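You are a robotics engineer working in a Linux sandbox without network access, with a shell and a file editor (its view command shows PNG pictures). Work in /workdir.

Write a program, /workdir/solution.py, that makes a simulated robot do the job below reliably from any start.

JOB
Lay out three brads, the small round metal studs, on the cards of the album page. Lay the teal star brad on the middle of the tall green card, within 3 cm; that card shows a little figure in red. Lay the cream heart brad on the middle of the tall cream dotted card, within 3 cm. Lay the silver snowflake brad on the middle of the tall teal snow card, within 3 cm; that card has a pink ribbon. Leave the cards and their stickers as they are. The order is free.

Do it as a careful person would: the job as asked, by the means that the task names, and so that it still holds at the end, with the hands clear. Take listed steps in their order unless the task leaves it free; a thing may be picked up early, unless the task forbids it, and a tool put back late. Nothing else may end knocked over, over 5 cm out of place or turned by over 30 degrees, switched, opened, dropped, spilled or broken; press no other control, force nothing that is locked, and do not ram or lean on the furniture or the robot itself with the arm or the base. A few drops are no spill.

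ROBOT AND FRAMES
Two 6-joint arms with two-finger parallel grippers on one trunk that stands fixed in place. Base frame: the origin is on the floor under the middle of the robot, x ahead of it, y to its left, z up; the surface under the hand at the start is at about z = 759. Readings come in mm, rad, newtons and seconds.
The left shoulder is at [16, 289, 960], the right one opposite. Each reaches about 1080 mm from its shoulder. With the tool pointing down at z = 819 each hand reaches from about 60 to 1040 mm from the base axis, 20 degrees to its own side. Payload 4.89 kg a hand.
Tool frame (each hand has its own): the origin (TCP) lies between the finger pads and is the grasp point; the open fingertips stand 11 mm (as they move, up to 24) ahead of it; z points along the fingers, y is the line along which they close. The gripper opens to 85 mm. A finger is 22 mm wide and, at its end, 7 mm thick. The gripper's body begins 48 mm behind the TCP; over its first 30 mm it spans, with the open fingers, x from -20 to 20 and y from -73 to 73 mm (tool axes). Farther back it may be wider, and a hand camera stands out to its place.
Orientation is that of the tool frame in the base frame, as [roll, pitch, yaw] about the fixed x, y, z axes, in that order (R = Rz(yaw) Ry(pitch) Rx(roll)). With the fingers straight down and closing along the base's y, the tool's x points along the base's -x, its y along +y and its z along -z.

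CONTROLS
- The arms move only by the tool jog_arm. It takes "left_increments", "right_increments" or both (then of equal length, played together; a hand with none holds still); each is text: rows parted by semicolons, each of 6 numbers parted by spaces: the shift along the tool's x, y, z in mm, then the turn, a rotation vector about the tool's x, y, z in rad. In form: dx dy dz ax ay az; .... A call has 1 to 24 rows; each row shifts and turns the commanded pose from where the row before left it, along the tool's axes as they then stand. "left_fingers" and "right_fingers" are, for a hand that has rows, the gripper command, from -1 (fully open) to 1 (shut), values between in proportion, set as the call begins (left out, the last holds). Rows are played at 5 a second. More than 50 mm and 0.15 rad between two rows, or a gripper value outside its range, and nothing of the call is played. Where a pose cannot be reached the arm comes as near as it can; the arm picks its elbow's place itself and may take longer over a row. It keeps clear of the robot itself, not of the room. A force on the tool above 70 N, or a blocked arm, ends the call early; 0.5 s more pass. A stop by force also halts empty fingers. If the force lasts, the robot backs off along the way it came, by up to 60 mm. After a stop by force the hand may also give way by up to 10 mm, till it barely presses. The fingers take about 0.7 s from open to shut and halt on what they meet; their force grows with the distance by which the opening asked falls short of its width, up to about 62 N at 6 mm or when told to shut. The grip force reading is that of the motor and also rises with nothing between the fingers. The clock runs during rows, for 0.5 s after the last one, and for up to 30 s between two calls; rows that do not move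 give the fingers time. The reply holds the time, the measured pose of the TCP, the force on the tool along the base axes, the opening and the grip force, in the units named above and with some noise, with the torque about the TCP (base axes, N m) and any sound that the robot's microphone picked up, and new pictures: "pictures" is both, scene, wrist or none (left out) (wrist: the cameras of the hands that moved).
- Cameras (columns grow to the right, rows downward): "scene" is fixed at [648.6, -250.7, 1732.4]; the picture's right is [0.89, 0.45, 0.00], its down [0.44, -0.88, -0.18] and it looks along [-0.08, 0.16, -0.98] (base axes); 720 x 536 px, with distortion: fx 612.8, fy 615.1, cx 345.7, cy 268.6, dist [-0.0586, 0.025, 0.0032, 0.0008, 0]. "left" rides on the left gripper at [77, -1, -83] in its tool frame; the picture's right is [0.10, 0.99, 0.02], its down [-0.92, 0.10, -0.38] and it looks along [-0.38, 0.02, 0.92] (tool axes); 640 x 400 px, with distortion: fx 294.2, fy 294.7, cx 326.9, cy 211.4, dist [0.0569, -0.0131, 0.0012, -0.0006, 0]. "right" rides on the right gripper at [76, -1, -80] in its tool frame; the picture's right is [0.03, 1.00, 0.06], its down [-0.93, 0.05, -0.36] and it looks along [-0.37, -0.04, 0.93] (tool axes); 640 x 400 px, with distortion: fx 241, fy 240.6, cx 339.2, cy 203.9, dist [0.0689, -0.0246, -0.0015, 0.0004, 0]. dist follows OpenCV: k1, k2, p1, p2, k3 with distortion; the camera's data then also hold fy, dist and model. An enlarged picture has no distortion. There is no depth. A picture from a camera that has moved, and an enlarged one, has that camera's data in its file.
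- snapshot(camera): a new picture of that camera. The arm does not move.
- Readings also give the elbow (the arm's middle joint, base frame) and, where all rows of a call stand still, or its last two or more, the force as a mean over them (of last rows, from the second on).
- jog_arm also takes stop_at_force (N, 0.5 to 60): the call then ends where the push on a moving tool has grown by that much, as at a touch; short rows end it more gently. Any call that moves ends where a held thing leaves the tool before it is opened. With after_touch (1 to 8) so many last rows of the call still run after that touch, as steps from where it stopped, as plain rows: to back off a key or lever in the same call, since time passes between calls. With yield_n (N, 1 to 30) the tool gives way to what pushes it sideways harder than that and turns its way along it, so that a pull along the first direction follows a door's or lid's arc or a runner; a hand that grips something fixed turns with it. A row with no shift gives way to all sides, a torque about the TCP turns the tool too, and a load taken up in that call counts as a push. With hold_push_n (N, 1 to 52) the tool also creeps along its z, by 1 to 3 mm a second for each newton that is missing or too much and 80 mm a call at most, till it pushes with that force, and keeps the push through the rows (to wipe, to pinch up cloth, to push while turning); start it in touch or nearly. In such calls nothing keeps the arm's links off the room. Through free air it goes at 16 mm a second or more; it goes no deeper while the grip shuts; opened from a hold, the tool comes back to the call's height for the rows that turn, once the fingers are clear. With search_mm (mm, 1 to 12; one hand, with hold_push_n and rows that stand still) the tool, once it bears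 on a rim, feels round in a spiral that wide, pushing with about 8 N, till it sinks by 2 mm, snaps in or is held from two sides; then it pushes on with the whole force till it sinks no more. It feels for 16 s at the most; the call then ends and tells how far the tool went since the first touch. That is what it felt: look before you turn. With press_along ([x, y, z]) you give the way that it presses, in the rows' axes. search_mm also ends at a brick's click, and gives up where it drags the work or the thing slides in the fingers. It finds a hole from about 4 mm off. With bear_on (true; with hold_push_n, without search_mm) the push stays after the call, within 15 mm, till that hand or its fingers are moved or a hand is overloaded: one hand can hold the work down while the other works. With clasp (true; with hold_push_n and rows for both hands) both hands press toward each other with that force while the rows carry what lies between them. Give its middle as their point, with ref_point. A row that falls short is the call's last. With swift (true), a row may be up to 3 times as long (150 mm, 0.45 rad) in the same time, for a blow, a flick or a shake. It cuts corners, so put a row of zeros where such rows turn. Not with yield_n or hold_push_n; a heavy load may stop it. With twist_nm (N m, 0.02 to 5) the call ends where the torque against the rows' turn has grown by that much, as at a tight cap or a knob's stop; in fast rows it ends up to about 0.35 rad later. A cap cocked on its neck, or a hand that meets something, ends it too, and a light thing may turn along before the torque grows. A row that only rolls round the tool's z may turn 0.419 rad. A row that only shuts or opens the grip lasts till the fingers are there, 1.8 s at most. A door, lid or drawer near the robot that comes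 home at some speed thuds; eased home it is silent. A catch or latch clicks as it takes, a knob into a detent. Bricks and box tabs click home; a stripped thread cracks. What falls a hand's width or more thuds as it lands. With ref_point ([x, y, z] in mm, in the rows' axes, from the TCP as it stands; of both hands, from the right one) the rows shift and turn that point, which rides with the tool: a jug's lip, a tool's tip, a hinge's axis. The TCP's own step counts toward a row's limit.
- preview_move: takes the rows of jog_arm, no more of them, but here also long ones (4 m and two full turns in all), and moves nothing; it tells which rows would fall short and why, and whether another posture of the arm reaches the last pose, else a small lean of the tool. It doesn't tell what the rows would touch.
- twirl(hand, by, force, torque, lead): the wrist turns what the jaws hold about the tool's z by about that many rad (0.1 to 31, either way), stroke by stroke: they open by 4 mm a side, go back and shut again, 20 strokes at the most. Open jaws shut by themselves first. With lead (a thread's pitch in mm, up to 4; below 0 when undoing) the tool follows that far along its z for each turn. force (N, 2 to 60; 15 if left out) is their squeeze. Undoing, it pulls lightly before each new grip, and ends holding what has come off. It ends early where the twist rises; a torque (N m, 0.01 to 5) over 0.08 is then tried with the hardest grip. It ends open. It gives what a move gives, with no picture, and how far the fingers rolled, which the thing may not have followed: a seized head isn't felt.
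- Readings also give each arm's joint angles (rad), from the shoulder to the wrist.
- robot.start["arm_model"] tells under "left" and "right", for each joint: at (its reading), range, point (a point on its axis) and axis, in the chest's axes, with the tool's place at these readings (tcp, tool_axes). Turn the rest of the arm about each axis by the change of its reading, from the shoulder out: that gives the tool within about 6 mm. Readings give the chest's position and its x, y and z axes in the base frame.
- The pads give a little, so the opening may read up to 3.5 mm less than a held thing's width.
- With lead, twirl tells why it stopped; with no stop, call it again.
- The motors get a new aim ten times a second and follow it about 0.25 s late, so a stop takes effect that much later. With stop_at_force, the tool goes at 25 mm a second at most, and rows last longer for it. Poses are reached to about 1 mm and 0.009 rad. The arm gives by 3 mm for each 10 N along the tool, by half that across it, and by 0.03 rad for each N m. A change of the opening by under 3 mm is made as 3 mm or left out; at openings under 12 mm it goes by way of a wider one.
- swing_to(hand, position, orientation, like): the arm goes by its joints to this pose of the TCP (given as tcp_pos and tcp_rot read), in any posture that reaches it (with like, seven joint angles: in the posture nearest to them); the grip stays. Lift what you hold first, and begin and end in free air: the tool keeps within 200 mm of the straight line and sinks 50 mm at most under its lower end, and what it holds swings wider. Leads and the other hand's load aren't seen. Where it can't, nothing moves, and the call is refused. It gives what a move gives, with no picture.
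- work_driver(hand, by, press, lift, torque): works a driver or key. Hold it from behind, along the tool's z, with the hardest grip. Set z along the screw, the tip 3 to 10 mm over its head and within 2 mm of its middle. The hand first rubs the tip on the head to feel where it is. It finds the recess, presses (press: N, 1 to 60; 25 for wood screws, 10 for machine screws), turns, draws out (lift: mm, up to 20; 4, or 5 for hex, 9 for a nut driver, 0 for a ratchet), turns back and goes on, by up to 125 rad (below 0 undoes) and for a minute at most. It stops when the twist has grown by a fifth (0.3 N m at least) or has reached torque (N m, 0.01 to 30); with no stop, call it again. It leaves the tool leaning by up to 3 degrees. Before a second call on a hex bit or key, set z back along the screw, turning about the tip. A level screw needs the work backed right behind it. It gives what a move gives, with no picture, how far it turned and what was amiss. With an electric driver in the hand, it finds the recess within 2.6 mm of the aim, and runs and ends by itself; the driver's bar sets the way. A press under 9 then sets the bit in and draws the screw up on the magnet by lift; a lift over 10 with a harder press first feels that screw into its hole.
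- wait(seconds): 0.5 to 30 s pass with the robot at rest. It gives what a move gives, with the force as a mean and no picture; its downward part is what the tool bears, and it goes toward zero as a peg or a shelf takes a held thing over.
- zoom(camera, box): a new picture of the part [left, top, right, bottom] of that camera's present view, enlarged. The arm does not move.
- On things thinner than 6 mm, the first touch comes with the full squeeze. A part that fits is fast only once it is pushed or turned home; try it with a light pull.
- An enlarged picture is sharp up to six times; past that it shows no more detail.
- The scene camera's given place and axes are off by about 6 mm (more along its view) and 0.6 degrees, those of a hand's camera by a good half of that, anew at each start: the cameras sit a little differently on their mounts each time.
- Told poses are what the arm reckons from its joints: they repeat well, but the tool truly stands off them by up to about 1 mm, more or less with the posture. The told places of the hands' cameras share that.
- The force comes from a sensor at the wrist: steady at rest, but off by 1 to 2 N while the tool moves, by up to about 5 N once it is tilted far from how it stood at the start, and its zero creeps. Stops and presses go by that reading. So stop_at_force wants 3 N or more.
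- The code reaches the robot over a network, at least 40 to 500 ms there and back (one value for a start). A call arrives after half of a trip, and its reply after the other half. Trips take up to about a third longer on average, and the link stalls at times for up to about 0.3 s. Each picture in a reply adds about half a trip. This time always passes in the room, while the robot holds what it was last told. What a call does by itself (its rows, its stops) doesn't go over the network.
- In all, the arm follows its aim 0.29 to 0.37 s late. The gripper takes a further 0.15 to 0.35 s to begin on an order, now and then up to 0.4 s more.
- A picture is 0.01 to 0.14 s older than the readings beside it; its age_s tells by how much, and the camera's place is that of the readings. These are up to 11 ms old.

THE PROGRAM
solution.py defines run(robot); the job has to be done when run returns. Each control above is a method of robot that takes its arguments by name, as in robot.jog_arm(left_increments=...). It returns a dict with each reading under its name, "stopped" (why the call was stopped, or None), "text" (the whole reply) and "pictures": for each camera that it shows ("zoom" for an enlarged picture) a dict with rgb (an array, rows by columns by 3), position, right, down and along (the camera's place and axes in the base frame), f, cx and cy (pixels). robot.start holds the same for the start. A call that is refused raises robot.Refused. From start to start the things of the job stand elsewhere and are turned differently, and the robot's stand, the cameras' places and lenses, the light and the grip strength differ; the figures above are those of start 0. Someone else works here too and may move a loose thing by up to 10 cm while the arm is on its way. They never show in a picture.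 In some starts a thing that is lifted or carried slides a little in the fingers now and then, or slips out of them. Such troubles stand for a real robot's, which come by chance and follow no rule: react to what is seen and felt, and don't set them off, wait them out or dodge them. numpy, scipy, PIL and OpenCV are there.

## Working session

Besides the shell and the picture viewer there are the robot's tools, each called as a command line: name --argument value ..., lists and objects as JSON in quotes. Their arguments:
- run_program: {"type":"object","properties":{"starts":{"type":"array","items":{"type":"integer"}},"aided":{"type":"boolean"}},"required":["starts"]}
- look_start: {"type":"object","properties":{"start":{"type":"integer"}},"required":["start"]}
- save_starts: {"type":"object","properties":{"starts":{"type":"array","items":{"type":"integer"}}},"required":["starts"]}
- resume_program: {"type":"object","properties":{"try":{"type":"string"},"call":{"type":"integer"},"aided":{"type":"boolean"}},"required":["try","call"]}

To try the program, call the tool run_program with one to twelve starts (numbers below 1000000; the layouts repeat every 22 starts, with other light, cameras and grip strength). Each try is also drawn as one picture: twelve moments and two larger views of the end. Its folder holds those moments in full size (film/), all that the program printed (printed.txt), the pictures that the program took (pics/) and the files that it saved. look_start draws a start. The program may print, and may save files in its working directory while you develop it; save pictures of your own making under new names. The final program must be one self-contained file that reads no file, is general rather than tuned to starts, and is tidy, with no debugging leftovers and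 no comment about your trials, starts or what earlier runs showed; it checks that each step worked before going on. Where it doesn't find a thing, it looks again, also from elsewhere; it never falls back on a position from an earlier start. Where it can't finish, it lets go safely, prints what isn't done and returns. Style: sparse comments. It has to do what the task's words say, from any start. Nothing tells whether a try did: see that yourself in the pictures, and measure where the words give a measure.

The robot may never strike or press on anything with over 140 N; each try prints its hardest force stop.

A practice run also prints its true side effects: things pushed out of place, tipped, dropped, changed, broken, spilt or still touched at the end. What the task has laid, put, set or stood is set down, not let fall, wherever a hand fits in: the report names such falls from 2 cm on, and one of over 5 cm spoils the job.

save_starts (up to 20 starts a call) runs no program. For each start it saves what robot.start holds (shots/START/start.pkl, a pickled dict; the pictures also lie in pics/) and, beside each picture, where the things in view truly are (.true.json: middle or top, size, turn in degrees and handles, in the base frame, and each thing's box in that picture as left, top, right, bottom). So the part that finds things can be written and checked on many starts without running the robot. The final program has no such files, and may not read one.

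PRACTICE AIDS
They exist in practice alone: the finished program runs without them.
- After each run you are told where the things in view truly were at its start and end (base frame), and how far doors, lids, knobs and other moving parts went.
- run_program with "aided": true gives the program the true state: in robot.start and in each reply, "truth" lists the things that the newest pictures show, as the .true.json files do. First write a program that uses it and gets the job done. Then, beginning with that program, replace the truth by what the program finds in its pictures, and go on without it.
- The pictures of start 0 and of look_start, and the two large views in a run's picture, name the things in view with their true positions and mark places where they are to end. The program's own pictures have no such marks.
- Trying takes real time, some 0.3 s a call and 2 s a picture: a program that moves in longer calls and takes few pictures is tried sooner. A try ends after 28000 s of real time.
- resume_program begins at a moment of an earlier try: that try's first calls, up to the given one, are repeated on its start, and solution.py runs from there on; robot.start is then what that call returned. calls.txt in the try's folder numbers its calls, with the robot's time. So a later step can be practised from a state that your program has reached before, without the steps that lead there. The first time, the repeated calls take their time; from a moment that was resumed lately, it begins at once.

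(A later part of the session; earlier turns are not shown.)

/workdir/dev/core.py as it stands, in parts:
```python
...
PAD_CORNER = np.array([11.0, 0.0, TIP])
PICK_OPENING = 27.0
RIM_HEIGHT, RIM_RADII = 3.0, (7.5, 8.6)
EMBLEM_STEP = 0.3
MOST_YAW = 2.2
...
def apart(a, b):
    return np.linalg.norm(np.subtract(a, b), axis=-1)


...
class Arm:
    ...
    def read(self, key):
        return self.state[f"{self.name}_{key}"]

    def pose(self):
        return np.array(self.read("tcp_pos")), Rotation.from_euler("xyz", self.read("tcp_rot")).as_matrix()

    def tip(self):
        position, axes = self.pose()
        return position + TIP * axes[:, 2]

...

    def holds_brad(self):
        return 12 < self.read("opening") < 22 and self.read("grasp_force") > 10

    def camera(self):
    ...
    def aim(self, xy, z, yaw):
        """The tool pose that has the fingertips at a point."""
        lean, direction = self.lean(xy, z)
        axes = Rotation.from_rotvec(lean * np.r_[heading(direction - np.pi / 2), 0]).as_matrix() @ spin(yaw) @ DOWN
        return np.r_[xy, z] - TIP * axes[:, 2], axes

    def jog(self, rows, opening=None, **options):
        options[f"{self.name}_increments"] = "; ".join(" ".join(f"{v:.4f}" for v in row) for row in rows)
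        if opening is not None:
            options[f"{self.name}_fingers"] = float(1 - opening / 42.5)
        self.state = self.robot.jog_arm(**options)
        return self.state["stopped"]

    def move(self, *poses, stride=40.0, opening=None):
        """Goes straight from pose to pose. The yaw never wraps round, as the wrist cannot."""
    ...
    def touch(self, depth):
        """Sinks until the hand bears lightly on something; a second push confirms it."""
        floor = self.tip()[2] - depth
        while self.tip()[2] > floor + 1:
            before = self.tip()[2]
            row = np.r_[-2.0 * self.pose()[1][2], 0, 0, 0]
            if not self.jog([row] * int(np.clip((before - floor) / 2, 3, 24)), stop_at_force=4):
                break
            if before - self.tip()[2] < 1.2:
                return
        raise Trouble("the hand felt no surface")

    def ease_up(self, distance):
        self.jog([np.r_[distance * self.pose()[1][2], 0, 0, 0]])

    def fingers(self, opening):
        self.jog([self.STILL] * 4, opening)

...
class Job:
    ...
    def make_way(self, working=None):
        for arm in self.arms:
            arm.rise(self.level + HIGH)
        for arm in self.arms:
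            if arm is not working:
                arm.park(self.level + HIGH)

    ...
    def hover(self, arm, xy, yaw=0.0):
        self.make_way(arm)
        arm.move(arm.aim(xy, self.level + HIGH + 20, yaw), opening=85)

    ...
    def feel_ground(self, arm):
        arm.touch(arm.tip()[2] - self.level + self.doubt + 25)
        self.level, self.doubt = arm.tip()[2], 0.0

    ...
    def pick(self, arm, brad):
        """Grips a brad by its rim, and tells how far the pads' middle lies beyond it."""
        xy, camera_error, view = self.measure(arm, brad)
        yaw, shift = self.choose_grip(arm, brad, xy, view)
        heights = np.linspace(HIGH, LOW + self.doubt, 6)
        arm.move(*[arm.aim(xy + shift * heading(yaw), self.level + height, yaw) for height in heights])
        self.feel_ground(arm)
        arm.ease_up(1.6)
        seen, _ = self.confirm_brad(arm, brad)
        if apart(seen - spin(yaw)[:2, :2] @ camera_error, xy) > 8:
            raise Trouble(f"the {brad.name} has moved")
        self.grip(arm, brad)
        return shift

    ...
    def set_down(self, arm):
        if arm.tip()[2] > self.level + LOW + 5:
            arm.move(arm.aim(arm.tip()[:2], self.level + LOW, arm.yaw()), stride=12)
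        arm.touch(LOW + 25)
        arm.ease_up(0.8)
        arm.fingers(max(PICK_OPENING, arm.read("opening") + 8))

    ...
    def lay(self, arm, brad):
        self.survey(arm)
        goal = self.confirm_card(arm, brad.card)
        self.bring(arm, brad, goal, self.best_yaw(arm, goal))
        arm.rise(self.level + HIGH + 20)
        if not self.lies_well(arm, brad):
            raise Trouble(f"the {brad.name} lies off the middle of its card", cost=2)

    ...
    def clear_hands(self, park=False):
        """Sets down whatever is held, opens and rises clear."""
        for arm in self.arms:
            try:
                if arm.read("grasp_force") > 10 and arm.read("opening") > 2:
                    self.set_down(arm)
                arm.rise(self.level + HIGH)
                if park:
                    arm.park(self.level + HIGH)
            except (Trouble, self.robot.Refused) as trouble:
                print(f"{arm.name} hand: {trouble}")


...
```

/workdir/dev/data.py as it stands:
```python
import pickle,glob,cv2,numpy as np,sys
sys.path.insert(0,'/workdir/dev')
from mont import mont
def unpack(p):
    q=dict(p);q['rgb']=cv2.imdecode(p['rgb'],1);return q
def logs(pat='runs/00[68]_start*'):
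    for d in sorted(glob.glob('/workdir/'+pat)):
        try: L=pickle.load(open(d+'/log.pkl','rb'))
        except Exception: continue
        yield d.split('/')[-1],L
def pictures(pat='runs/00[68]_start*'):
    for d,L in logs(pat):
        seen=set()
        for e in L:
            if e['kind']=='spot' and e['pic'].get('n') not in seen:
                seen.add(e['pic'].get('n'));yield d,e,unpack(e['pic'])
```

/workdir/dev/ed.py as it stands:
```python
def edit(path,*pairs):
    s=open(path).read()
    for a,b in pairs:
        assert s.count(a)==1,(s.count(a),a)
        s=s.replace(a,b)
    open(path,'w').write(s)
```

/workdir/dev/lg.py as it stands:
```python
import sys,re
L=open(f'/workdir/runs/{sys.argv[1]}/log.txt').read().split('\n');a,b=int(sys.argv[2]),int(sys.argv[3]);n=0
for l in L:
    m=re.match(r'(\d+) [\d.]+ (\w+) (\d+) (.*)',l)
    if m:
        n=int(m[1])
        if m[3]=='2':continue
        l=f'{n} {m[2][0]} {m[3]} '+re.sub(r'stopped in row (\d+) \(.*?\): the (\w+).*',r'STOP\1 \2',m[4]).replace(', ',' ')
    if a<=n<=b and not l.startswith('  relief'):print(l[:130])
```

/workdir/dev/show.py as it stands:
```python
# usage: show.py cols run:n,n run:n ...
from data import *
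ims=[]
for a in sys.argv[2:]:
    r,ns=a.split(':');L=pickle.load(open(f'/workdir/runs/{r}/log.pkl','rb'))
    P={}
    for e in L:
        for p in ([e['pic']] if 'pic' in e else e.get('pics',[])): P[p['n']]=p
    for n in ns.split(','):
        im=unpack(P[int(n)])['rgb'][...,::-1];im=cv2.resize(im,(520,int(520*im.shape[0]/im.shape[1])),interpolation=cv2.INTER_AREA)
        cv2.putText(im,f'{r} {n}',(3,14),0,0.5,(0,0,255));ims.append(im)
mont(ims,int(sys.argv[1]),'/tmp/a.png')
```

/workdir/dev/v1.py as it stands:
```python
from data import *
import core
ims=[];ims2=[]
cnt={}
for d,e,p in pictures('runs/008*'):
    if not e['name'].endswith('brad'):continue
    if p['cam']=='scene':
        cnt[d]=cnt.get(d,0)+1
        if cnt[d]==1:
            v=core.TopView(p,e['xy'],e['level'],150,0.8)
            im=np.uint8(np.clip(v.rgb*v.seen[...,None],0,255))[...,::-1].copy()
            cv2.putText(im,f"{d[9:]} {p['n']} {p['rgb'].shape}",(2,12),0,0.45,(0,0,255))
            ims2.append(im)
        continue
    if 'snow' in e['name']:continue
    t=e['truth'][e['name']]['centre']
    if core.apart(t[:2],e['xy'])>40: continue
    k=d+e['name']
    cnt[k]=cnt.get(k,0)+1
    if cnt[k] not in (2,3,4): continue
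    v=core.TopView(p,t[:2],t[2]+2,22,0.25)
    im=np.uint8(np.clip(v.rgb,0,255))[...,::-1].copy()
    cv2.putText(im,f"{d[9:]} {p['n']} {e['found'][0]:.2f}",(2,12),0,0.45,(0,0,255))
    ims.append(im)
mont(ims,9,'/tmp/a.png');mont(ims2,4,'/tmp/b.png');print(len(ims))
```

```bash
cd /workdir && grep -n "relief" runs/015_start17/log.txt | head -3; grep -n "relief" runs/015_start10/log.txt | head -3; grep -n "relief" runs/015_start6/log.txt | head -3; python dev/lg.py 015_start17 355 444 | cut -c1-140
```

```text
13:  relief 761.2 4306 132.25887414402754
30:  relief 763.4 3858 131.5745757259773
47:  relief 764.0 4204 129.95110877764904
12:  relief 760.1 4130 128.53859270286713
30:  relief 760.7 4001 125.67076613655483
48:  relief 761.3 4054 125.9916674960512
11:  relief 776.6 3966 128.31375713697963
29:  relief 776.6 3933 129.68216902845023
66:  relief 780.0 3990 129.16500456433408
356 r 24 [591.6 -86.0 953.8] [-3.14 0.007 -1.695] [0.7 -0.4 0.2] 26.8 0.1 
  brads 358 right silver snowflake brad | snowflake 0.88 [593.4 -84.8] err [1.4 1.2]
  prong [592.6 -85.4] 117 ERR [0.6 0.6] -3
  yaw -0.26 room 35 lean 0.00
  grip 165 shift -6
359 r 21 [586.8 -83.4 796.1] [-3.14 -0.004 2.88] [0.8 -0.4 0.5] 26.8 0.0 
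360 r 21 [586.9 -83.6 778.7] [-3.141 -0.002 2.88] [1.1 -0.5 1.7] 26.8 0.7 STOP12 force
361 r 12 [586.8 -83.5 778.7] [-3.141 -0.002 2.88] [0.9 -0.7 1.3] 26.8 0.1 STOP3 force
362 r 1 [586.8 -83.6 779.4] [-3.141 -0.004 2.88] [0.6 -0.5 0.2] 26.8 0.0 
  brads 363 right silver snowflake brad | snowflake 0.64 [591.4 -85.8] err [-0.6  0.2]
364 r 4 [586.9 -84.6 779.6] [-3.141 -0.004 2.88] [0.9 -0.7 0.2] 17.2 87.2 
   TRUTH silver snowflake brad [592.0, -86.0, 774.0] -60.0 0
365 r 4 [586.7 -83.9 797.1] [-3.141 -0.004 2.88] [0.7 -0.7 -0.3] 17.2 86.5 
  route n 21 room 34 top 18 mid [707.  66. 797.]
   TRUTH silver snowflake brad [593.0, -60.0, 757.0] -78.0 0
366 r 24 [595.4 -17.3 796.2] [-3.138 0.005 2.241] [0.5 -1.0 -0.2] 0.0 69.2 STOP7 held
367 r 6 [595.7 -17.8 953.9] [-3.14 0.003 2.241] [0.7 -0.4 -0.6] 0.0 69.4 
368 r 9 [542.8 -6.9 1115.4] [3.136 0.199 3.14] [0.7 -0.6 0.1] 85.2 0.0 
  card 374 right teal snow card 0.82 [839. -63.] err [1. 1.]
  yaw 0.00 room 35 lean 0.00
375 r 14 [595.4 -17.0 953.2] [-3.14 -0.005 1.574] [0.7 -0.3 0.2] 27.2 0.0 
  brads 376 right silver snowflake brad
  brads 377 right silver snowflake brad | snowflake 0.63 [592.6 -59. ] err [-0.4  1. ] | heart 0.85 [511.    4.6] err [0.  0.6]
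378 r 3 [592.2 -59.1 953.8] [3.14 0.003 1.575] [0.8 -0.2 0.0] 27.2 0.1 
  brads 379 right silver snowflake brad | snowflake 0.82 [592.6 -60.2] err [-0.4 -0.2]
380 r 24 [592.2 -58.7 953.9] [3.14 0.0 -1.702] [0.6 -0.3 0.2] 27.2 0.0 
  brads 382 right silver snowflake brad | snowflake 0.92 [594.2 -58.6] err [1.2 1.4]
  prong [593.4 -59.4] 102 ERR [0.4 0.6] 0
  yaw -0.26 room 24 lean 0.00
  grip 165 shift -6
383 r 21 [588.2 -57.5 797.3] [3.138 0.004 2.876] [1.0 -0.5 0.5] 27.2 0.0 
384 r 21 [588.1 -57.6 778.5] [3.138 0.002 2.876] [0.6 -0.3 1.0] 27.2 0.0 STOP12 force
385 r 12 [588.1 -57.5 778.5] [3.138 0.002 2.876] [0.9 -0.5 0.9] 27.2 0.1 STOP3 force
386 r 1 [588.1 -57.6 780.0] [3.138 0.004 2.876] [0.8 -0.4 0.4] 27.2 0.0 
  brads 387 right silver snowflake brad | snowflake 0.55 [592.6 -60.2] err [-0.4 -0.2]
   TRUTH teal star brad [545.0, -142.0, 757.0] -43.0 0
   TRUTH green mouse card [682.0, 141.0, 755.0] -91.0 0
   TRUTH cream heart brad [515.0, 6.0, 757.0] 105.0 0
   TRUTH cream dotted card [838.0, 147.0, 755.0] -91.0 0
   TRUTH silver snowflake brad [614.0, -46.0, 758.0] -69.0 0
   TRUTH teal snow card [843.0, -61.0, 755.0] -91.0 0
   TRUTH frosted snowflake [620.0, -139.0, 754.0] -91.0 0
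   TRUTH yellow square cutout [646.0, -127.0, 755.0] -91.0 1
   TRUTH white list card [687.0, -58.0, 755.0] -91.0 0
   TRUTH white glue bottle [696.0, -45.0, 818.0] -91.0 0
   TRUTH gold christmas card [648.0, 40.0, 755.0] -91.0 0
   TRUTH large backing scrap [675.0, -161.0, 754.0] -90.0 0
   TRUTH blue bell cutout [681.0, -164.0, 755.0] -90.0 0
   TRUTH red tip cap [696.0, -45.0, 877.0] -91.0 0
388 r 4 [589.5 -57.1 781.5] [3.138 0.004 2.876] [0.6 -0.2 0.1] 0.0 64.9 STOP2 force
389 r 4 [589.1 -57.3 781.6] [3.138 0.002 2.876] [0.6 -0.3 0.1] 26.8 0.0 
390 r 6 [587.7 -57.2 953.4] [3.138 0.002 2.876] [0.3 -0.3 -0.5] 26.8 0.0 
   TRUTH white foam dot [555.0, 122.0, 755.0] -90.0 0
   TRUTH masking tape roll [581.0, 252.0, 764.0] -90.0 0
391 r 6 [543.1 -5.7 1115.2] [3.142 0.201 3.14] [1.0 -0.8 -0.2] 85.2 0.1 
   TRUTH blue oval card [723.0, 33.0, 755.0] -90.0 0
   TRUTH teal craft mat [727.0, 34.0, 753.0] -90.0 0
  card 397 right teal snow card 0.81 [845. -61.] err [2. 0.]
  yaw 0.00 room 35 lean 0.00
   TRUTH dark grey cap [735.0, -218.0, 836.0] -90.0 0
   TRUTH zigzag border cutout [651.0, -186.0, 755.0] -93.0 0
398 r 14 [593.1 -60.0 954.2] [-3.14 -0.004 -1.571] [0.7 -0.3 0.0] 27.2 0.1 
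  brads 399 right silver snowflake brad | snowflake 0.87 [615.8 -44.2] err [1.8 1.8]
400 r 24 [593.0 -60.3 954.0] [3.141 -0.003 1.696] [0.7 -0.6 0.5] 27.2 0.0 
  brads 402 right silver snowflake brad | snowflake 0.75 [614.2 -45.8] err [0.2 0.2]
  prong [615. -45.] 111 ERR [1. 1.] 0
  yaw -0.79 room 26 lean 0.00
  grip 135 shift 0
403 r 12 [615.2 -45.0 796.9] [3.138 0.002 2.349] [0.6 -0.6 0.5] 27.2 0.0 
404 r 21 [615.3 -44.7 779.3] [3.138 0.002 2.349] [0.4 -0.2 1.1] 27.2 0.0 STOP12 force
405 r 12 [615.3 -44.7 779.3] [3.138 0.002 2.349] [0.5 -0.4 1.3] 27.2 0.4 STOP3 force
406 r 1 [615.4 -44.8 780.9] [3.138 0.002 2.349] [0.7 -0.2 0.4] 27.2 0.1 
  brads 407 right silver snowflake brad | snowflake 0.70 [613.8 -45. ] err [-0.2  1. ]
   TRUTH teal star brad [549.0, -140.0, 757.0] -43.0 0
   TRUTH green mouse card [687.0, 145.0, 755.0] -90.0 0
   TRUTH cream heart brad [518.0, 8.0, 757.0] 105.0 0
   TRUTH cream dotted card [843.0, 151.0, 755.0] -91.0 0
   TRUTH silver snowflake brad [642.0, -24.0, 758.0] -65.0 0
   TRUTH teal snow card [847.0, -58.0, 755.0] -92.0 0
   TRUTH white list card [696.0, -51.0, 755.0] -91.0 0
   TRUTH yellow square cutout [650.0, -124.0, 755.0] -91.0 0
   TRUTH white glue bottle [702.0, -40.0, 818.0] -91.0 1
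   TRUTH frosted snowflake [624.0, -136.0, 754.0] -90.0 0
   TRUTH gold christmas card [653.0, 45.0, 755.0] -90.0 0
   TRUTH red tip cap [701.0, -41.0, 877.0] -91.0 1
   TRUTH large backing scrap [679.0, -158.0, 754.0] -90.0 0
   TRUTH blue bell cutout [684.0, -162.0, 755.0] -90.0 0
408 r 4 [615.1 -44.7 781.1] [3.138 0.002 2.349] [0.3 -0.4 0.2] 0.0 62.1 STOP4 held
409 r 4 [615.3 -44.8 780.9] [3.138 0.002 2.349] [0.8 -0.5 0.1] 26.8 0.2 
   TRUTH dark grey cap [739.0, -215.0, 836.0] -90.0 0
410 r 6 [615.1 -45.0 954.4] [-3.142 -0.002 2.349] [0.8 -0.4 -0.5] 26.8 0.1 
   TRUTH white foam dot [558.0, 125.0, 755.0] -90.0 0
   TRUTH masking tape roll [587.0, 256.0, 764.0] -90.0 0
411 r 8 [542.9 -5.8 1115.5] [-3.141 0.202 3.14] [1.1 -0.8 -0.1] 84.8 0.1 
   TRUTH blue oval card [729.0, 36.0, 755.0] -90.0 0
   TRUTH teal craft mat [733.0, 39.0, 753.0] -90.0 0
  card 417 right teal snow card 0.83 [847. -57.] err [0. 1.]
  yaw 0.26 room 35 lean 0.00
418 r 14 [613.3 -44.8 953.9] [-3.138 -0.005 1.569] [0.3 -0.1 0.7] 27.2 0.1 
  brads 419 right silver snowflake brad | snowflake 0.84 [642.2 -23.8] err [0.2 0.2]
  brads 421 right silver snowflake brad | snowflake 0.75 [642.6 -23.8] err [0.6 0.2]
422 r 24 [642.5 -23.7 954.3] [-3.138 0.007 -1.7] [0.6 -1.1 0.5] 27.2 0.1 
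  brads 424 right silver snowflake brad | snowflake 0.88 [644.2 -22.6] err [2.2 1.4]
  prong [643.4 -23.2] 111 ERR [1.4 0.8] -4
  yaw 2.20 room 15 lean 0.00
  grip 126 shift -6
   TRUTH silver snowflake brad [663.0, -65.0, 758.0] -66.0 0
425 r 11 [647.1 -28.6 797.3] [3.14 -0.002 -0.937] [0.4 -0.7 0.5] 27.2 0.1 
426 r 21 [646.9 -28.6 779.5] [-3.141 -0.002 -0.937] [0.5 -0.6 1.1] 27.2 0.1 STOP12 force
427 r 12 [646.9 -28.6 779.5] [-3.141 -0.002 -0.937] [0.5 -0.3 1.0] 27.2 0.0 STOP3 force
428 r 1 [646.7 -28.6 780.9] [-3.141 -0.002 -0.937] [0.4 -0.5 0.4] 27.2 0.1 
  brads 429 right silver snowflake brad
  brads 430 right silver snowflake brad | snowflake 0.91 [663.8 -64.4] err [0.8 0.6]
431 r 6 [647.3 -28.7 954.8] [-3.141 -0.002 -0.937] [0.7 -0.3 -0.8] 27.2 0.0 
432 r 19 [543.5 -5.5 1115.9] [-3.14 0.201 3.138] [1.0 -0.6 0.2] 85.2 0.1 
  card 438 right teal snow card 0.83 [847. -57.] err [0. 1.]
  yaw 0.26 room 35 lean 0.00
439 r 14 [664.6 -65.4 954.7] [3.14 -0.002 1.571] [0.8 0.0 0.2] 27.2 0.0 
  brads 440 right silver snowflake brad | snowflake 0.76 [663.4 -65.2] err [ 0.4 -0.2]
441 r 24 [664.7 -65.2 954.7] [3.14 0.0 -1.695] [0.1 -0.3 0.5] 27.2 0.1 
  brads 443 right silver snowflake brad | snowflake 0.88 [664.6 -64. ] err [1.6 1. ]
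  prong [664.  -64.6] 111 ERR [1.  0.4] -3
444 r 14 [320.2 -320.2 1033.8] [-3.138 0.004 -3.142] [1.0 -0.4 0.0] 27.2 0.0 
```

```bash
cd /workdir/dev && grep -n "ease_up\|fingers(" core_v1.py core_v2.py v1.py | head -20; python - <<'E'
from ed import edit
edit('core.py',
('''        while self.tip()[2] > floor + 1:
            before = self.tip()[2]
            row = np.r_[-2.0 * self.pose()[1][2], 0, 0, 0]
            if not self.jog([row] * int(np.clip((before - floor) / 2, 3, 24)), stop_at_force=4):
                break
            if before - self.tip()[2] < 1.2:
                return
''','''        for _ in range(12):
            before = self.tip()[2]
            row = np.r_[-2.0 * self.pose()[1][2], 0, 0, 0]
            stopped = self.jog([row] * int(np.clip((before - floor) / 2, 4, 24)), stop_at_force=4)
            if stopped and before - self.tip()[2] < 1.2:
                return
            if not stopped and self.tip()[2] < floor + 3:
                break
'''))
E
cat > x4.py <<'E'


def run(robot):
    j=Job(robot);a=j.arms[1];j.make_way(a)
    def tr(n): return np.array(_R['truth'][n]['centre'],float)
    def T(tag,b):
        robot.snapshot(camera=a.name);t=_R['truth'][b.name]
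        up=[(k[:12],v['foot_top_z'][1]-v['foot_top_z'][0]) for k,v in _R['truth'].items() if k.endswith('card') and v['foot_top_z'][1]-v['foot_top_z'][0]>1]
        print(tag,t['centre'],t['tilt'],[v['now'] for k,v in _R['truth'].items() if k.startswith(b.name+' ')],a.read('opening'),a.read('grasp_force'),up,tr('teal snow card')[:2],tr('gold christmas card')[:2])
    b=j.brads[2];j.level=754.5;j.doubt=0
    j.hover(a,np.array([563.,-100]));robot.snapshot(camera='scene');robot.snapshot(camera=a.name)
    print(_R['truth'][b.name])
    for where in ('mat','card'):
        for ease,close in ((0,12),(0,0),(0.7,12),(1.4,12),(2.0,12),(2.6,12),(0,12)):
            xy=tr(b.name)[:2];yaw=(np.radians(_R['truth'][b.name]['yaw'])+np.pi/2)%np.pi-np.pi/2
            try:
                a.move(a.aim(xy,j.level+18,yaw),opening=27);a.touch(30);z0=a.tip()[2];f0=a.read('wrist_force')[2]
                if ease: a.ease_up(ease)
                z1=a.tip()[2];s=a.jog([a.STILL]*4,close);z2=a.tip()[2];f=a.read('wrist_force')
                a.ease_up(12);T(f'{where} e{ease} c{close} z {z0:.1f} {z1-z0:.1f} {z2-z0:.1f} f {f0} {f[2]} {(s or "")[30:50]}',b)
                if a.read('opening')>14: j.set_down(a)
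                else: a.fingers(27)
                a.ease_up(17);robot.snapshot(camera=a.name)
            except Trouble as t: print('TROUBLE',t)
        while where=='mat' and apart(tr(b.name)[:2],tr('teal snow card')[:2])>30:
            try:
                j.hover(a,tr(b.name)[:2]);robot.snapshot(camera=a.name)
                j.page=np.array([750.,35]);j.places[b]=tr(b.name)[:2];j.places[b.card]=tr('teal snow card')[:2]
                e=a.ease_up;a.ease_up=lambda d:e(min(d,0.6));j.lay(a,b)
            except Trouble as t: print('TROUBLE',str(t)[:70]);j.clear_hands();robot.snapshot(camera=a.name)
            finally: del a.ease_up
    j.clear_hands()
E
cd .. && cat dev/core.py dev/x4.py dev/tail.py > solution.py
```

```text
core_v1.py:400:    def ease_up(self, distance):
core_v1.py:403:    def fingers(self, opening):
core_v1.py:567:        arm.ease_up(1.6)
core_v1.py:568:        arm.fingers(0)
core_v1.py:610:        arm.ease_up(0.8)
core_v1.py:611:        arm.fingers(PICK_OPENING - 2)
core_v2.py:454:    def ease_up(self, distance):
core_v2.py:457:    def fingers(self, opening):
core_v2.py:629:        arm.ease_up(1.6)
core_v2.py:630:        arm.fingers(0)
core_v2.py:662:        arm.ease_up(0.8)
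core_v2.py:663:        arm.fingers(max(PICK_OPENING - 2, arm.read("opening") + 8))
```

run_program --starts '[17]' --aided true

```text
start 17: the program ran to its end; ended at 346 s after 207 calls; force stops 0; side effects: none; picture: runs/016_start17/film.png
truly, at the start (base frame, mm): teal star brad middle [535.0, -146.0, 757.0], turned -44.0 degrees; green mouse card middle [672.0, 135.0, 755.0], turned -91.0 degrees; cream heart brad middle [506.0, 2.0, 757.0], turned 105.0 degrees; cream dotted card middle [828.0, 141.0, 755.0], turned -91.0 degrees; silver snowflake brad middle [563.0, -100.0, 757.0], turned -56.0 degrees; teal snow card middle [832.0, -67.0, 755.0], turned -91.0 degrees; white paint cap middle [561.0, -302.0, 834.0], turned -64.0 degrees; dark grey cap middle [724.0, -223.0, 836.0], turned -91.0 degrees; green paint bottle middle [561.0, -302.0, 795.0], turned -64.0 degrees; grey paint bottle middle [724.0, -223.0, 797.0], turned -91.0 degrees; zigzag border cutout middle [643.0, -189.0, 755.0], turned -91.0 degrees; red tip cap middle [684.0, -52.0, 877.0], turned -91.0 degrees; frosted snowflake middle [608.0, -144.0, 754.0], turned -91.0 degrees; white paper label middle [688.0, -213.0, 754.0], turned -91.0 degrees; large backing scrap middle [667.0, -165.0, 754.0], turned -91.0 degrees; blue bell cutout middle [673.0, -168.0, 755.0], turned -91.0 degrees
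truly, at the end (base frame, mm): teal star brad middle [535.0, -146.0, 757.0], turned -44.0 degrees; green mouse card middle [673.0, 135.0, 755.0], turned -91.0 degrees; cream heart brad middle [506.0, 2.0, 757.0], turned 105.0 degrees; cream dotted card middle [830.0, 141.0, 755.0], turned -91.0 degrees; silver snowflake brad middle [833.0, -68.0, 758.0], turned -2.0 degrees; teal snow card middle [833.0, -67.0, 755.0], turned -91.0 degrees; red tip cap middle [686.0, -51.0, 877.0], turned -91.0 degrees; silver snowflake brad short prong middle [828.0, -68.0, 755.0], turned to 93.3 degrees (shut 0.0, open 90.0); silver snowflake brad long prong middle [839.0, -68.0, 755.0], turned to 92.4 degrees (shut 0.0, open 90.0); tree sticker middle [788.0, -99.0, 756.0], turned -91.0 degrees; jolly holiday sticker middle [890.0, -69.0, 755.0], turned -91.0 degrees; white tag sticker middle [780.0, -97.0, 755.0], turned -91.0 degrees; pink ribbon sticker middle [888.0, -105.0, 755.0], turned -91.0 degrees; pink ribbon sticker middle [890.0, -33.0, 755.0], turned -91.0 degrees; round lined sticker middle [857.0, 0.0, 755.0], turned -91.0 degrees; cream paper scrap middle [834.0, -137.0, 755.0], turned 139.0 degrees
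truly, parts that move: cream heart brad short prong turns from 0 (shut) to 90 (open) degrees: 90 at the start, 90 to 90 on the way, 90 at the end; silver snowflake brad short prong turns from 0 (shut) to 90 (open) degrees: 90.4 at the start, 90.4 to 93.3 on the way, 93.3 at the end; inner red case latch turns from 0 (shut) to 80 (open) degrees: -0 at the start, -0 to -0 on the way, -0 at the end; silver snowflake brad long prong turns from 0 (shut) to 90 (open) degrees: 92.2 at the start, 92.2 to 92.4 on the way, 92.4 at the end; teal star brad short prong turns from 0 (shut) to 90 (open) degrees: 90 at the start, 90 to 90 on the way, 90 at the end; teal star brad long prong turns from 0 (shut) to 90 (open) degrees: 90 at the start, 90 to 90 on the way, 90 at the end
{'name': 'silver snowflake brad', 'centre': [563.0, -100.0, 757.0], 'size': [18.0, 18.0, 5.0], 'yaw': -56.0, 'tilt': 0, 'foot_top_z': [754.0, 759.0]}
mat e0 c12 z 755.1 0.0 0.5 f 1.0 2.7  [562.0, -100.0, 768.0] 0 [] 17.9 49.9 [] [832. -67.] [636.  34.]
mat e0 c0 z 754.9 0.0 0.7 f 1.5 1.9  [562.0, -100.0, 768.0] 0 [90.4] 17.9 86.9 [] [832. -67.] [636.  34.]
mat e0.7 c12 z 755.2 0.8 0.4 f 1.0 0.0  [561.0, -100.0, 769.0] 0 [90.4] 17.9 49.8 [] [832. -67.] [636.  34.]
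mat e1.4 c12 z 755.1 1.1 1.2 f 1.1 0.2  [561.0, -101.0, 769.0] 0 [90.4] 17.9 50.0 [] [832. -67.] [636.  34.]
mat e2.0 c12 z 754.9 2.1 2.2 f 0.9 0.0  [561.0, -101.0, 769.0] 1 [90.4] 17.9 39.7 [] [832. -67.] [636.  34.]
mat e2.6 c12 z 755.0 2.2 4.5 f 0.7 0.6  the held thing left [561.0, -101.0, 757.0] 0 [90.4] 11.6 0.1 [] [832. -67.] [636.  34.]
mat e0 c12 z 755.0 0.0 0.5 f 0.9 2.6  [561.0, -101.0, 768.0] 0 [90.4] 17.9 50.6 [] [832. -67.] [636.  34.]
card e0 c12 z 756.0 0.0 0.5 f 1.4 2.9  [833.0, -69.0, 769.0] 0 [93.3, 92.2] 17.9 51.1 [] [832. -68.] [636.  34.]
card e0 c0 z 756.1 0.0 0.5 f 1.8 2.7  [832.0, -69.0, 769.0] 0 [93.3, 92.2] 17.9 74.3 [] [832. -68.] [636.  34.]
card e0.7 c12 z 756.1 0.0 0.4 f 1.2 0.5  [832.0, -70.0, 769.0] 1 [93.3, 92.2] 17.9 49.5 [] [832. -68.] [636.  34.]
card e1.4 c12 z 756.0 0.8 0.8 f 1.4 0.2  [832.0, -70.0, 770.0] 0 [93.3, 92.2] 17.9 49.7 [] [832. -68.] [636.  34.]
card e2.0 c12 z 756.0 2.1 2.2 f 1.4 0.0  [832.0, -70.0, 769.0] 0 [93.3, 92.2] 17.9 39.7 [] [832. -68.] [636.  34.]
card e2.6 c12 z 756.1 1.9 4.3 f 2.1 6.1  the held thing left [833.0, -68.0, 758.0] 0 [93.3, 92.4] 10.8 0.1 [] [833. -67.] [636.  34.]
card e0 c12 z 756.1 0.0 0.5 f 1.5 2.7  [833.0, -68.0, 769.0] 1 [93.3, 92.4] 17.9 49.9 [] [833. -67.] [636.  34.]
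```

```bash
cd /workdir && python dev/lg.py 015_start17 338 350 | cut -c1-130; grep -n "^388 " runs/015_start17/log.txt | cut -c1-250; grep -n "^38[6-9]" runs/015_start17/calls.txt | cut -c1-200; cd dev; python show.py 3 015_start17:344,387,407 2>&1 | tail -1
```

```text
338 r 24 [564.3 -99.6 778.7] [3.136 0.001 2.176] [0.9 0.0 1.6] 27.2 0.1 STOP20 force
339 r 24 [564.3 -99.6 778.7] [3.136 0.001 2.176] [0.9 -0.3 1.2] 27.2 0.1 STOP3 force
340 r 1 [564.2 -99.9 780.2] [3.135 0.002 2.176] [0.4 -0.1 0.1] 27.2 0.1 
  brads 341 right silver snowflake brad | snowflake 0.66 [562.6 -98.8] err [-0.4  1.2] | star 0.75 [ 535.4 -143.6] err [0.4 2.4]
   TRUTH teal star brad [540.0, -144.0, 757.0] -43.0 0
   TRUTH green mouse card [677.0, 139.0, 755.0] -91.0 0
   TRUTH cream heart brad [510.0, 4.0, 757.0] 105.0 0
   TRUTH cream dotted card [833.0, 144.0, 755.0] -91.0 0
   TRUTH silver snowflake brad [580.0, -93.0, 757.0] -57.0 0
   TRUTH teal snow card [838.0, -64.0, 755.0] -91.0 0
   TRUTH frosted snowflake [615.0, -141.0, 754.0] -90.0 0
   TRUTH yellow square cutout [640.0, -130.0, 755.0] -90.0 1
   TRUTH zigzag border cutout [646.0, -188.0, 755.0] -92.0 0
   TRUTH white list card [681.0, -60.0, 755.0] -91.0 0
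   TRUTH large backing scrap [671.0, -163.0, 754.0] -91.0 0
   TRUTH blue bell cutout [677.0, -166.0, 755.0] -91.0 0
   TRUTH white glue bottle [690.0, -48.0, 818.0] -91.0 0
   TRUTH grey snowflake cutout [698.0, -182.0, 754.0] -92.0 0
342 r 4 [564.0 -99.8 780.2] [3.135 0.002 2.176] [0.6 -0.3 0.5] 0.0 66.3 STOP2 held
   TRUTH silver snowflake brad [592.0, -86.0, 757.0] -60.0 0
   TRUTH gold christmas card [642.0, 37.0, 755.0] -91.0 0
343 r 4 [564.2 -99.9 780.0] [3.136 0.002 2.177] [0.6 -0.3 0.1] 26.8 0.1 
   TRUTH red tip cap [690.0, -48.0, 877.0] -91.0 0
   TRUTH dark grey cap [730.0, -220.0, 836.0] -91.0 0
344 r 6 [564.3 -99.6 953.4] [-3.14 -0.002 2.177] [0.7 -0.4 -0.5] 26.8 0.1 
   TRUTH white foam dot [550.0, 120.0, 755.0] -91.0 0
   TRUTH masking tape roll [574.0, 249.0, 764.0] -91.0 0
345 r 9 [542.7 -6.5 1115.3] [-3.141 0.199 -3.142] [0.6 -0.5 -0.2] 85.2 0.0 
   TRUTH blue oval card [717.0, 30.0, 755.0] -91.0 0
   TRUTH teal craft mat [718.0, 30.0, 753.0] -91.0 0
  card 351 right teal snow card 0.82 [839. -63.] err [1. 1.]
  yaw 0.00 room 35 lean 0.00
475:388 841.5 right 4 [589.5, -57.1, 781.5] [3.138, 0.004, 2.876] [0.6, -0.2, 0.1] 0.0 64.9 stopped in row 2 (right hand): the force on the tool passed its limit 
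386:386 839.1 s jog_arm
387:387 839.5 s zoom
388:388 841.5 s jog_arm
389:389 843.9 s jog_arm
KeyError: 344
```

View /tmp/a.png

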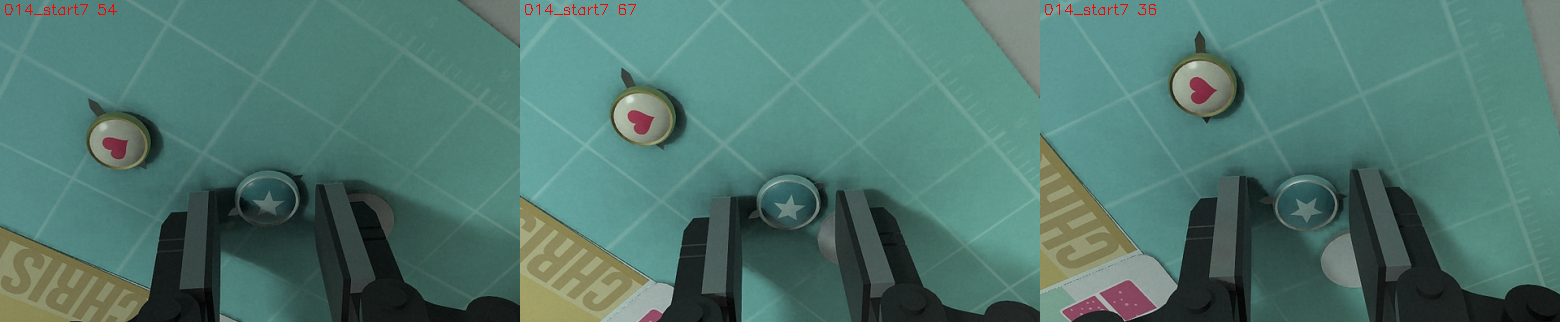

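```bash
cd /workdir/dev && python - <<'E'
from ed import edit
edit('core.py',
('PICK_OPENING = 27.0\n','PICK_OPENING = 27.0\nGRIP_OPENING = 12.0       # a full squeeze can shoot a domed head out from between the fingers\n'),
('''    def holds_brad(self):
        return 12 < self.read("opening") < 22 and self.read("grasp_force") > 10
''','''    def holds_something(self):
        return self.read("opening") > GRIP_OPENING + 1.5 and self.read("grasp_force") > 5

    def holds_brad(self):
        return self.holds_something() and self.read("opening") < 22
'''),
('        arm.fingers(0)\n','        arm.fingers(GRIP_OPENING)\n'),
('''        self.feel_ground(arm)
        arm.ease_up(1.6)
''','''        self.feel_ground(arm)
'''),
('if arm.read("grasp_force") > 10 and arm.read("opening") > 2:','if arm.holds_something():'))
E
cd .. && cat dev/core.py dev/tail.py > solution.py && python -c "import solution"
```

```text
(no output)
```

run_program --starts '[10,17,19,7]' --aided true

```text
start 10: the program ran to its end; ended at 267 s after 158 calls; force stops 0; side effects: none; picture: runs/017_start10/film.png
truly, at the start (base frame, mm): teal star brad middle [649.0, -4.0, 755.0], turned 72.0 degrees; green mouse card middle [725.0, 142.0, 753.0], turned -83.0 degrees; cream heart brad middle [606.0, 21.0, 755.0], turned 150.0 degrees; cream dotted card middle [879.0, 168.0, 753.0], turned -83.0 degrees; silver snowflake brad middle [598.0, -140.0, 755.0], turned -24.0 degrees; teal snow card middle [912.0, -37.0, 753.0], turned -83.0 degrees; small frosted pot middle [700.0, 302.0, 765.0], turned -83.0 degrees; tiny holly cutout middle [708.0, 272.0, 753.0], turned -83.0 degrees; white backing sliver middle [729.0, 259.0, 753.0], turned -83.0 degrees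; white backing sliver middle [715.0, 246.0, 753.0], turned -83.0 degrees; white backing sliver middle [755.0, 261.0, 753.0], turned -83.0 degrees; white backing sliver middle [765.0, 260.0, 753.0], turned -83.0 degrees; gingham paper scrap middle [738.0, 330.0, 753.0], turned -83.0 degrees; scalloped sticker middle [774.0, 183.0, 754.0], turned -83.0 degrees; tiny holly cutout middle [700.0, 359.0, 751.0], turned -83.0 degrees; masking tape roll middle [608.0, 237.0, 762.0], turned -83.0 degrees
truly, at the end (base frame, mm): teal star brad middle [725.0, 143.0, 756.0], turned 2.0 degrees; green mouse card middle [726.0, 142.0, 753.0], turned -83.0 degrees; cream heart brad middle [879.0, 169.0, 756.0], turned -173.0 degrees; cream dotted card middle [880.0, 168.0, 753.0], turned -83.0 degrees; silver snowflake brad middle [916.0, -40.0, 756.0], turned -3.0 degrees; teal snow card middle [913.0, -37.0, 753.0], turned -83.0 degrees; inner red case latch middle [547.0, 445.0, 775.0], turned to -0.0 degrees (shut 0.0, open 80.0); white paint cap middle [644.0, -335.0, 833.0], turned -55.0 degrees; masking tape roll middle [608.0, 237.0, 762.0], turned -83.0 degrees; green paint bottle middle [644.0, -335.0, 793.0], turned -55.0 degrees; circle punch lever middle [690.0, -395.0, 811.0], turned to -15.0 degrees (shut -15.0, open 1.0); circle punch ram middle [689.0, -396.0, 788.0], slid to -13.6 (shut -14.0, open 2.0); white foam dot middle [603.0, 107.0, 753.0], turned -83.0 degrees
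truly, parts that move: circle punch lever turns from -15 (shut) to 1 (open) degrees: -15 at the start, -15 to -15 on the way, -15 at the end; inner red case latch turns from 0 (shut) to 80 (open) degrees: -0 at the start, -0 to -0 on the way, -0 at the end; cream heart brad long prong turns from 0 (shut) to 90 (open) degrees: 90 at the start, 90 to 90.3 on the way, 90.3 at the end; cream heart brad short prong turns from 0 (shut) to 90 (open) degrees: 90 at the start, 90 to 90.1 on the way, 90.1 at the end; teal star brad long prong turns from 0 (shut) to 90 (open) degrees: 90 at the start, 90 to 90 on the way, 90 at the end; teal star brad short prong turns from 0 (shut) to 90 (open) degrees: 90 at the start, 90 to 90.4 on the way, 90.4 at the end; silver snowflake brad long prong turns from 0 (shut) to 90 (open) degrees: 90 at the start, 90 to 90.1 on the way, 90.1 at the end; silver snowflake brad short prong turns from 0 (shut) to 90 (open) degrees: 90 at the start, 90 to 92.2 on the way, 92.2 at the end
teal star brad: the teal star brad is not where it was
silver snowflake brad: stopped in row 13 (right hand): the held thing left the tool; the commanded pose is now the measured one
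silver snowflake brad: the silver snowflake brad is not where it was
The teal star brad lies on the middle of the green card.
The cream heart brad lies on the middle of the cream dotted card.
The silver snowflake brad lies on the middle of the teal snow card.

start 17: the program ran to its end; ended at 222 s after 106 calls; force stops 0; side effects: none; picture: runs/017_start17/film.png
truly, at the start (base frame, mm): teal star brad middle [535.0, -146.0, 757.0], turned -44.0 degrees; green mouse card middle [672.0, 135.0, 755.0], turned -91.0 degrees; cream heart brad middle [506.0, 2.0, 757.0], turned 105.0 degrees; cream dotted card middle [828.0, 141.0, 755.0], turned -91.0 degrees; silver snowflake brad middle [563.0, -100.0, 757.0], turned -56.0 degrees; teal snow card middle [832.0, -67.0, 755.0], turned -91.0 degrees; white paint cap middle [561.0, -302.0, 834.0], turned -64.0 degrees; dark grey cap middle [724.0, -223.0, 836.0], turned -91.0 degrees; green paint bottle middle [561.0, -302.0, 795.0], turned -64.0 degrees; grey paint bottle middle [724.0, -223.0, 797.0], turned -91.0 degrees; zigzag border cutout middle [643.0, -189.0, 755.0], turned -91.0 degrees; red tip cap middle [684.0, -52.0, 877.0], turned -91.0 degrees; frosted snowflake middle [608.0, -144.0, 754.0], turned -91.0 degrees; white paper label middle [688.0, -213.0, 754.0], turned -91.0 degrees; large backing scrap middle [667.0, -165.0, 754.0], turned -91.0 degrees; blue bell cutout middle [673.0, -168.0, 755.0], turned -91.0 degrees
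truly, at the end (base frame, mm): teal star brad middle [674.0, 132.0, 758.0], turned 1.0 degrees; green mouse card middle [672.0, 135.0, 755.0], turned -91.0 degrees; cream heart brad middle [835.0, 140.0, 758.0], turned -167.0 degrees; cream dotted card middle [828.0, 141.0, 755.0], turned -91.0 degrees; silver snowflake brad middle [835.0, -68.0, 758.0], turned -31.0 degrees; teal snow card middle [832.0, -67.0, 755.0], turned -91.0 degrees; white paint cap middle [561.0, -302.0, 834.0], turned -64.0 degrees; green paint bottle middle [561.0, -302.0, 795.0], turned -64.0 degrees; circle punch lever middle [570.0, -448.0, 812.0], turned to -15.0 degrees (shut -15.0, open 1.0); inner red case latch middle [541.0, 463.0, 775.0], turned to -0.0 degrees (shut 0.0, open 80.0); circle punch ram middle [569.0, -448.0, 790.0], slid to -13.6 (shut -14.0, open 2.0); masking tape roll middle [568.0, 245.0, 764.0], turned -91.0 degrees; yellow circle punch middle [570.0, -447.0, 778.0], turned -41.0 degrees; white foam dot middle [545.0, 118.0, 755.0], turned -91.0 degrees; tiny holly cutout middle [631.0, 357.0, 752.0], turned -54.0 degrees; frosted snowflake middle [608.0, -144.0, 754.0], turned -91.0 degrees
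truly, parts that move: circle punch lever turns from -15 (shut) to 1 (open) degrees: -15 at the start, -15 to -15 on the way, -15 at the end; inner red case latch turns from 0 (shut) to 80 (open) degrees: -0 at the start, -0 to -0 on the way, -0 at the end; circle punch ram slides from -14 (shut) to 2 (open) mm: -13.6 at the start, -13.6 to -13.6 on the way, -13.6 at the end; teal star brad long prong turns from 0 (shut) to 90 (open) degrees: 90 at the start, 90 to 90.3 on the way, 90.3 at the end; silver snowflake brad long prong turns from 0 (shut) to 90 (open) degrees: 90 at the start, 90 to 90.3 on the way, 90.3 at the end; teal star brad short prong turns from 0 (shut) to 90 (open) degrees: 90 at the start, 90 to 90.2 on the way, 90.2 at the end; silver snowflake brad short prong turns from 0 (shut) to 90 (open) degrees: 90 at the start, 90 to 90.5 on the way, 90.5 at the end; cream heart brad short prong turns from 0 (shut) to 90 (open) degrees: 90 at the start, 90 to 90.1 on the way, 90.1 at the end
The teal star brad lies on the middle of the green card.
The cream heart brad lies on the middle of the cream dotted card.
The silver snowflake brad lies on the middle of the teal snow card.

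start 19: the program ran to its end; ended at 226 s after 126 calls; force stops 0; side effects: none; picture: runs/017_start19/film.png
truly, at the start (base frame, mm): teal star brad middle [571.0, -156.0, 758.0], turned -53.0 degrees; green mouse card middle [743.0, 87.0, 756.0], turned -92.0 degrees; cream heart brad middle [621.0, -165.0, 758.0], turned 110.0 degrees; cream dotted card middle [899.0, 91.0, 756.0], turned -92.0 degrees; silver snowflake brad middle [599.0, -233.0, 758.0], turned 119.0 degrees; teal snow card middle [901.0, -117.0, 756.0], turned -92.0 degrees; white paint cap middle [624.0, -361.0, 836.0], turned -108.0 degrees; white foam dot middle [616.0, 71.0, 756.0], turned -92.0 degrees; green paint bottle middle [624.0, -361.0, 796.0], turned -108.0 degrees; circle punch lever middle [581.0, -431.0, 813.0], turned to -15.0 degrees (shut -15.0, open 1.0); masking tape roll middle [640.0, 199.0, 765.0], turned -92.0 degrees; dark grey cap middle [791.0, -272.0, 838.0], turned -92.0 degrees; yellow circle punch middle [581.0, -430.0, 780.0], turned 44.0 degrees; zigzag border cutout middle [710.0, -237.0, 756.0], turned -92.0 degrees; frosted snowflake middle [676.0, -192.0, 756.0], turned -92.0 degrees; gold christmas card middle [706.0, -14.0, 756.0], turned -92.0 degrees
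truly, at the end (base frame, mm): teal star brad middle [746.0, 91.0, 759.0], turned -3.0 degrees; green mouse card middle [743.0, 87.0, 756.0], turned -92.0 degrees; cream heart brad middle [902.0, 92.0, 759.0], turned -179.0 degrees; cream dotted card middle [899.0, 91.0, 756.0], turned -92.0 degrees; silver snowflake brad middle [909.0, -112.0, 759.0], turned 159.0 degrees; teal snow card middle [901.0, -117.0, 756.0], turned -92.0 degrees; circle punch lever middle [581.0, -431.0, 813.0], turned to -15.0 degrees (shut -15.0, open 1.0); white paint cap middle [624.0, -361.0, 836.0], turned -108.0 degrees; circle punch ram middle [582.0, -432.0, 791.0], slid to -13.6 (shut -14.0, open 2.0); yellow circle punch middle [581.0, -430.0, 780.0], turned 44.0 degrees; green paint bottle middle [624.0, -361.0, 796.0], turned -108.0 degrees; inner red case latch middle [624.0, 420.0, 776.0], turned to -0.0 degrees (shut 0.0, open 80.0); masking tape roll middle [640.0, 199.0, 765.0], turned -92.0 degrees
truly, parts that move: circle punch lever turns from -15 (shut) to 1 (open) degrees: -15 at the start, -15 to -15 on the way, -15 at the end; inner red case latch turns from 0 (shut) to 80 (open) degrees: -0 at the start, -0 to -0 on the way, -0 at the end; cream heart brad short prong turns from 0 (shut) to 90 (open) degrees: 90 at the start, 90 to 90.4 on the way, 90.4 at the end; cream heart brad long prong turns from 0 (shut) to 90 (open) degrees: 90 at the start, 90 to 90.2 on the way, 90.2 at the end; silver snowflake brad long prong turns from 0 (shut) to 90 (open) degrees: 90 at the start, 90 to 90.2 on the way, 90.2 at the end; silver snowflake brad short prong turns from 0 (shut) to 90 (open) degrees: 90 at the start, 90 to 90.9 on the way, 90.9 at the end; teal star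 brad short prong turns from 0 (shut) to 90 (open) degrees: 90 at the start, 90 to 90.9 on the way, 90.9 at the end; teal star brad long prong turns from 0 (shut) to 90 (open) degrees: 90 at the start, 90 to 90.2 on the way, 90.2 at the end
teal star brad: stopped in row 6 (left hand): the held thing left the tool; the commanded pose is now the measured one
The teal star brad lies on the middle of the green card.
The cream heart brad lies on the middle of the cream dotted card.
The silver snowflake brad lies on the middle of the teal snow card.

start 7: the program ran to its end; ended at 204 s after 102 calls; force stops 0; side effects: none; picture: runs/017_start7/film.png
truly, at the start (base frame, mm): teal star brad middle [487.0, 16.0, 770.0], turned -24.0 degrees; green mouse card middle [669.0, 115.0, 768.0], turned -90.0 degrees; cream heart brad middle [554.0, 27.0, 770.0], turned -116.0 degrees; cream dotted card middle [825.0, 122.0, 768.0], turned -90.0 degrees; silver snowflake brad middle [534.0, -42.0, 770.0], turned -65.0 degrees; teal snow card middle [831.0, -86.0, 768.0], turned -90.0 degrees; dark grey cap middle [725.0, -242.0, 849.0], turned -90.0 degrees; white paint cap middle [543.0, -324.0, 847.0], turned -65.0 degrees; grey paint bottle middle [725.0, -242.0, 810.0], turned -90.0 degrees; red tip cap middle [683.0, -71.0, 890.0], turned -90.0 degrees; zigzag border cutout middle [643.0, -209.0, 768.0], turned -90.0 degrees; white paper label middle [689.0, -232.0, 768.0], turned -90.0 degrees; blue bell cutout middle [673.0, -188.0, 768.0], turned -90.0 degrees; large backing scrap middle [667.0, -184.0, 767.0], turned -90.0 degrees; grey snowflake cutout middle [693.0, -203.0, 767.0], turned -90.0 degrees; pink ticket cutout middle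 [704.0, -218.0, 767.0], turned -90.0 degrees
truly, at the end (base frame, mm): teal star brad middle [676.0, 117.0, 771.0], turned -23.0 degrees; green mouse card middle [669.0, 115.0, 768.0], turned -90.0 degrees; cream heart brad middle [830.0, 122.0, 771.0], turned -175.0 degrees; cream dotted card middle [826.0, 122.0, 768.0], turned -90.0 degrees; silver snowflake brad middle [833.0, -87.0, 771.0], turned 0.0 degrees; teal snow card middle [832.0, -86.0, 768.0], turned -90.0 degrees; white paint cap middle [543.0, -324.0, 847.0], turned -65.0 degrees; green paint bottle middle [543.0, -324.0, 808.0], turned -65.0 degrees; inner red case latch middle [525.0, 436.0, 790.0], turned to -0.0 degrees (shut 0.0, open 80.0); circle punch lever middle [601.0, -427.0, 825.0], turned to -15.0 degrees (shut -15.0, open 1.0); masking tape roll middle [565.0, 224.0, 777.0], turned -90.0 degrees; circle punch ram middle [601.0, -428.0, 803.0], slid to -13.6 (shut -14.0, open 2.0); yellow circle punch middle [601.0, -426.0, 792.0], turned -2.0 degrees; white foam dot middle [543.0, 96.0, 768.0], turned -90.0 degrees; frosted snowflake middle [608.0, -165.0, 767.0], turned -90.0 degrees; zigzag border cutout middle [643.0, -210.0, 768.0], turned -90.0 degrees
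truly, parts that move: inner red case latch turns from 0 (shut) to 80 (open) degrees: -0 at the start, -0 to -0 on the way, -0 at the end; circle punch lever turns from -15 (shut) to 1 (open) degrees: -15 at the start, -15 to -15 on the way, -15 at the end; silver snowflake brad long prong turns from 0 (shut) to 90 (open) degrees: 90 at the start, 90 to 90.4 on the way, 90.4 at the end; silver snowflake brad short prong turns from 0 (shut) to 90 (open) degrees: 90 at the start, 90 to 90.2 on the way, 90.2 at the end; cream heart brad long prong turns from 0 (shut) to 90 (open) degrees: 90 at the start, 90 to 90.2 on the way, 90.2 at the end; cream heart brad short prong turns from 0 (shut) to 90 (open) degrees: 90 at the start, 90 to 90.6 on the way, 90.6 at the end; teal star brad long prong turns from 0 (shut) to 90 (open) degrees: 90 at the start, 90 to 90.2 on the way, 90.2 at the end; teal star brad short prong turns from 0 (shut) to 90 (open) degrees: 90 at the start, 90 to 90.4 on the way, 90.4 at the end
The teal star brad lies on the middle of the green card.
The cream heart brad lies on the middle of the cream dotted card.
The silver snowflake brad lies on the middle of the teal snow card.
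```

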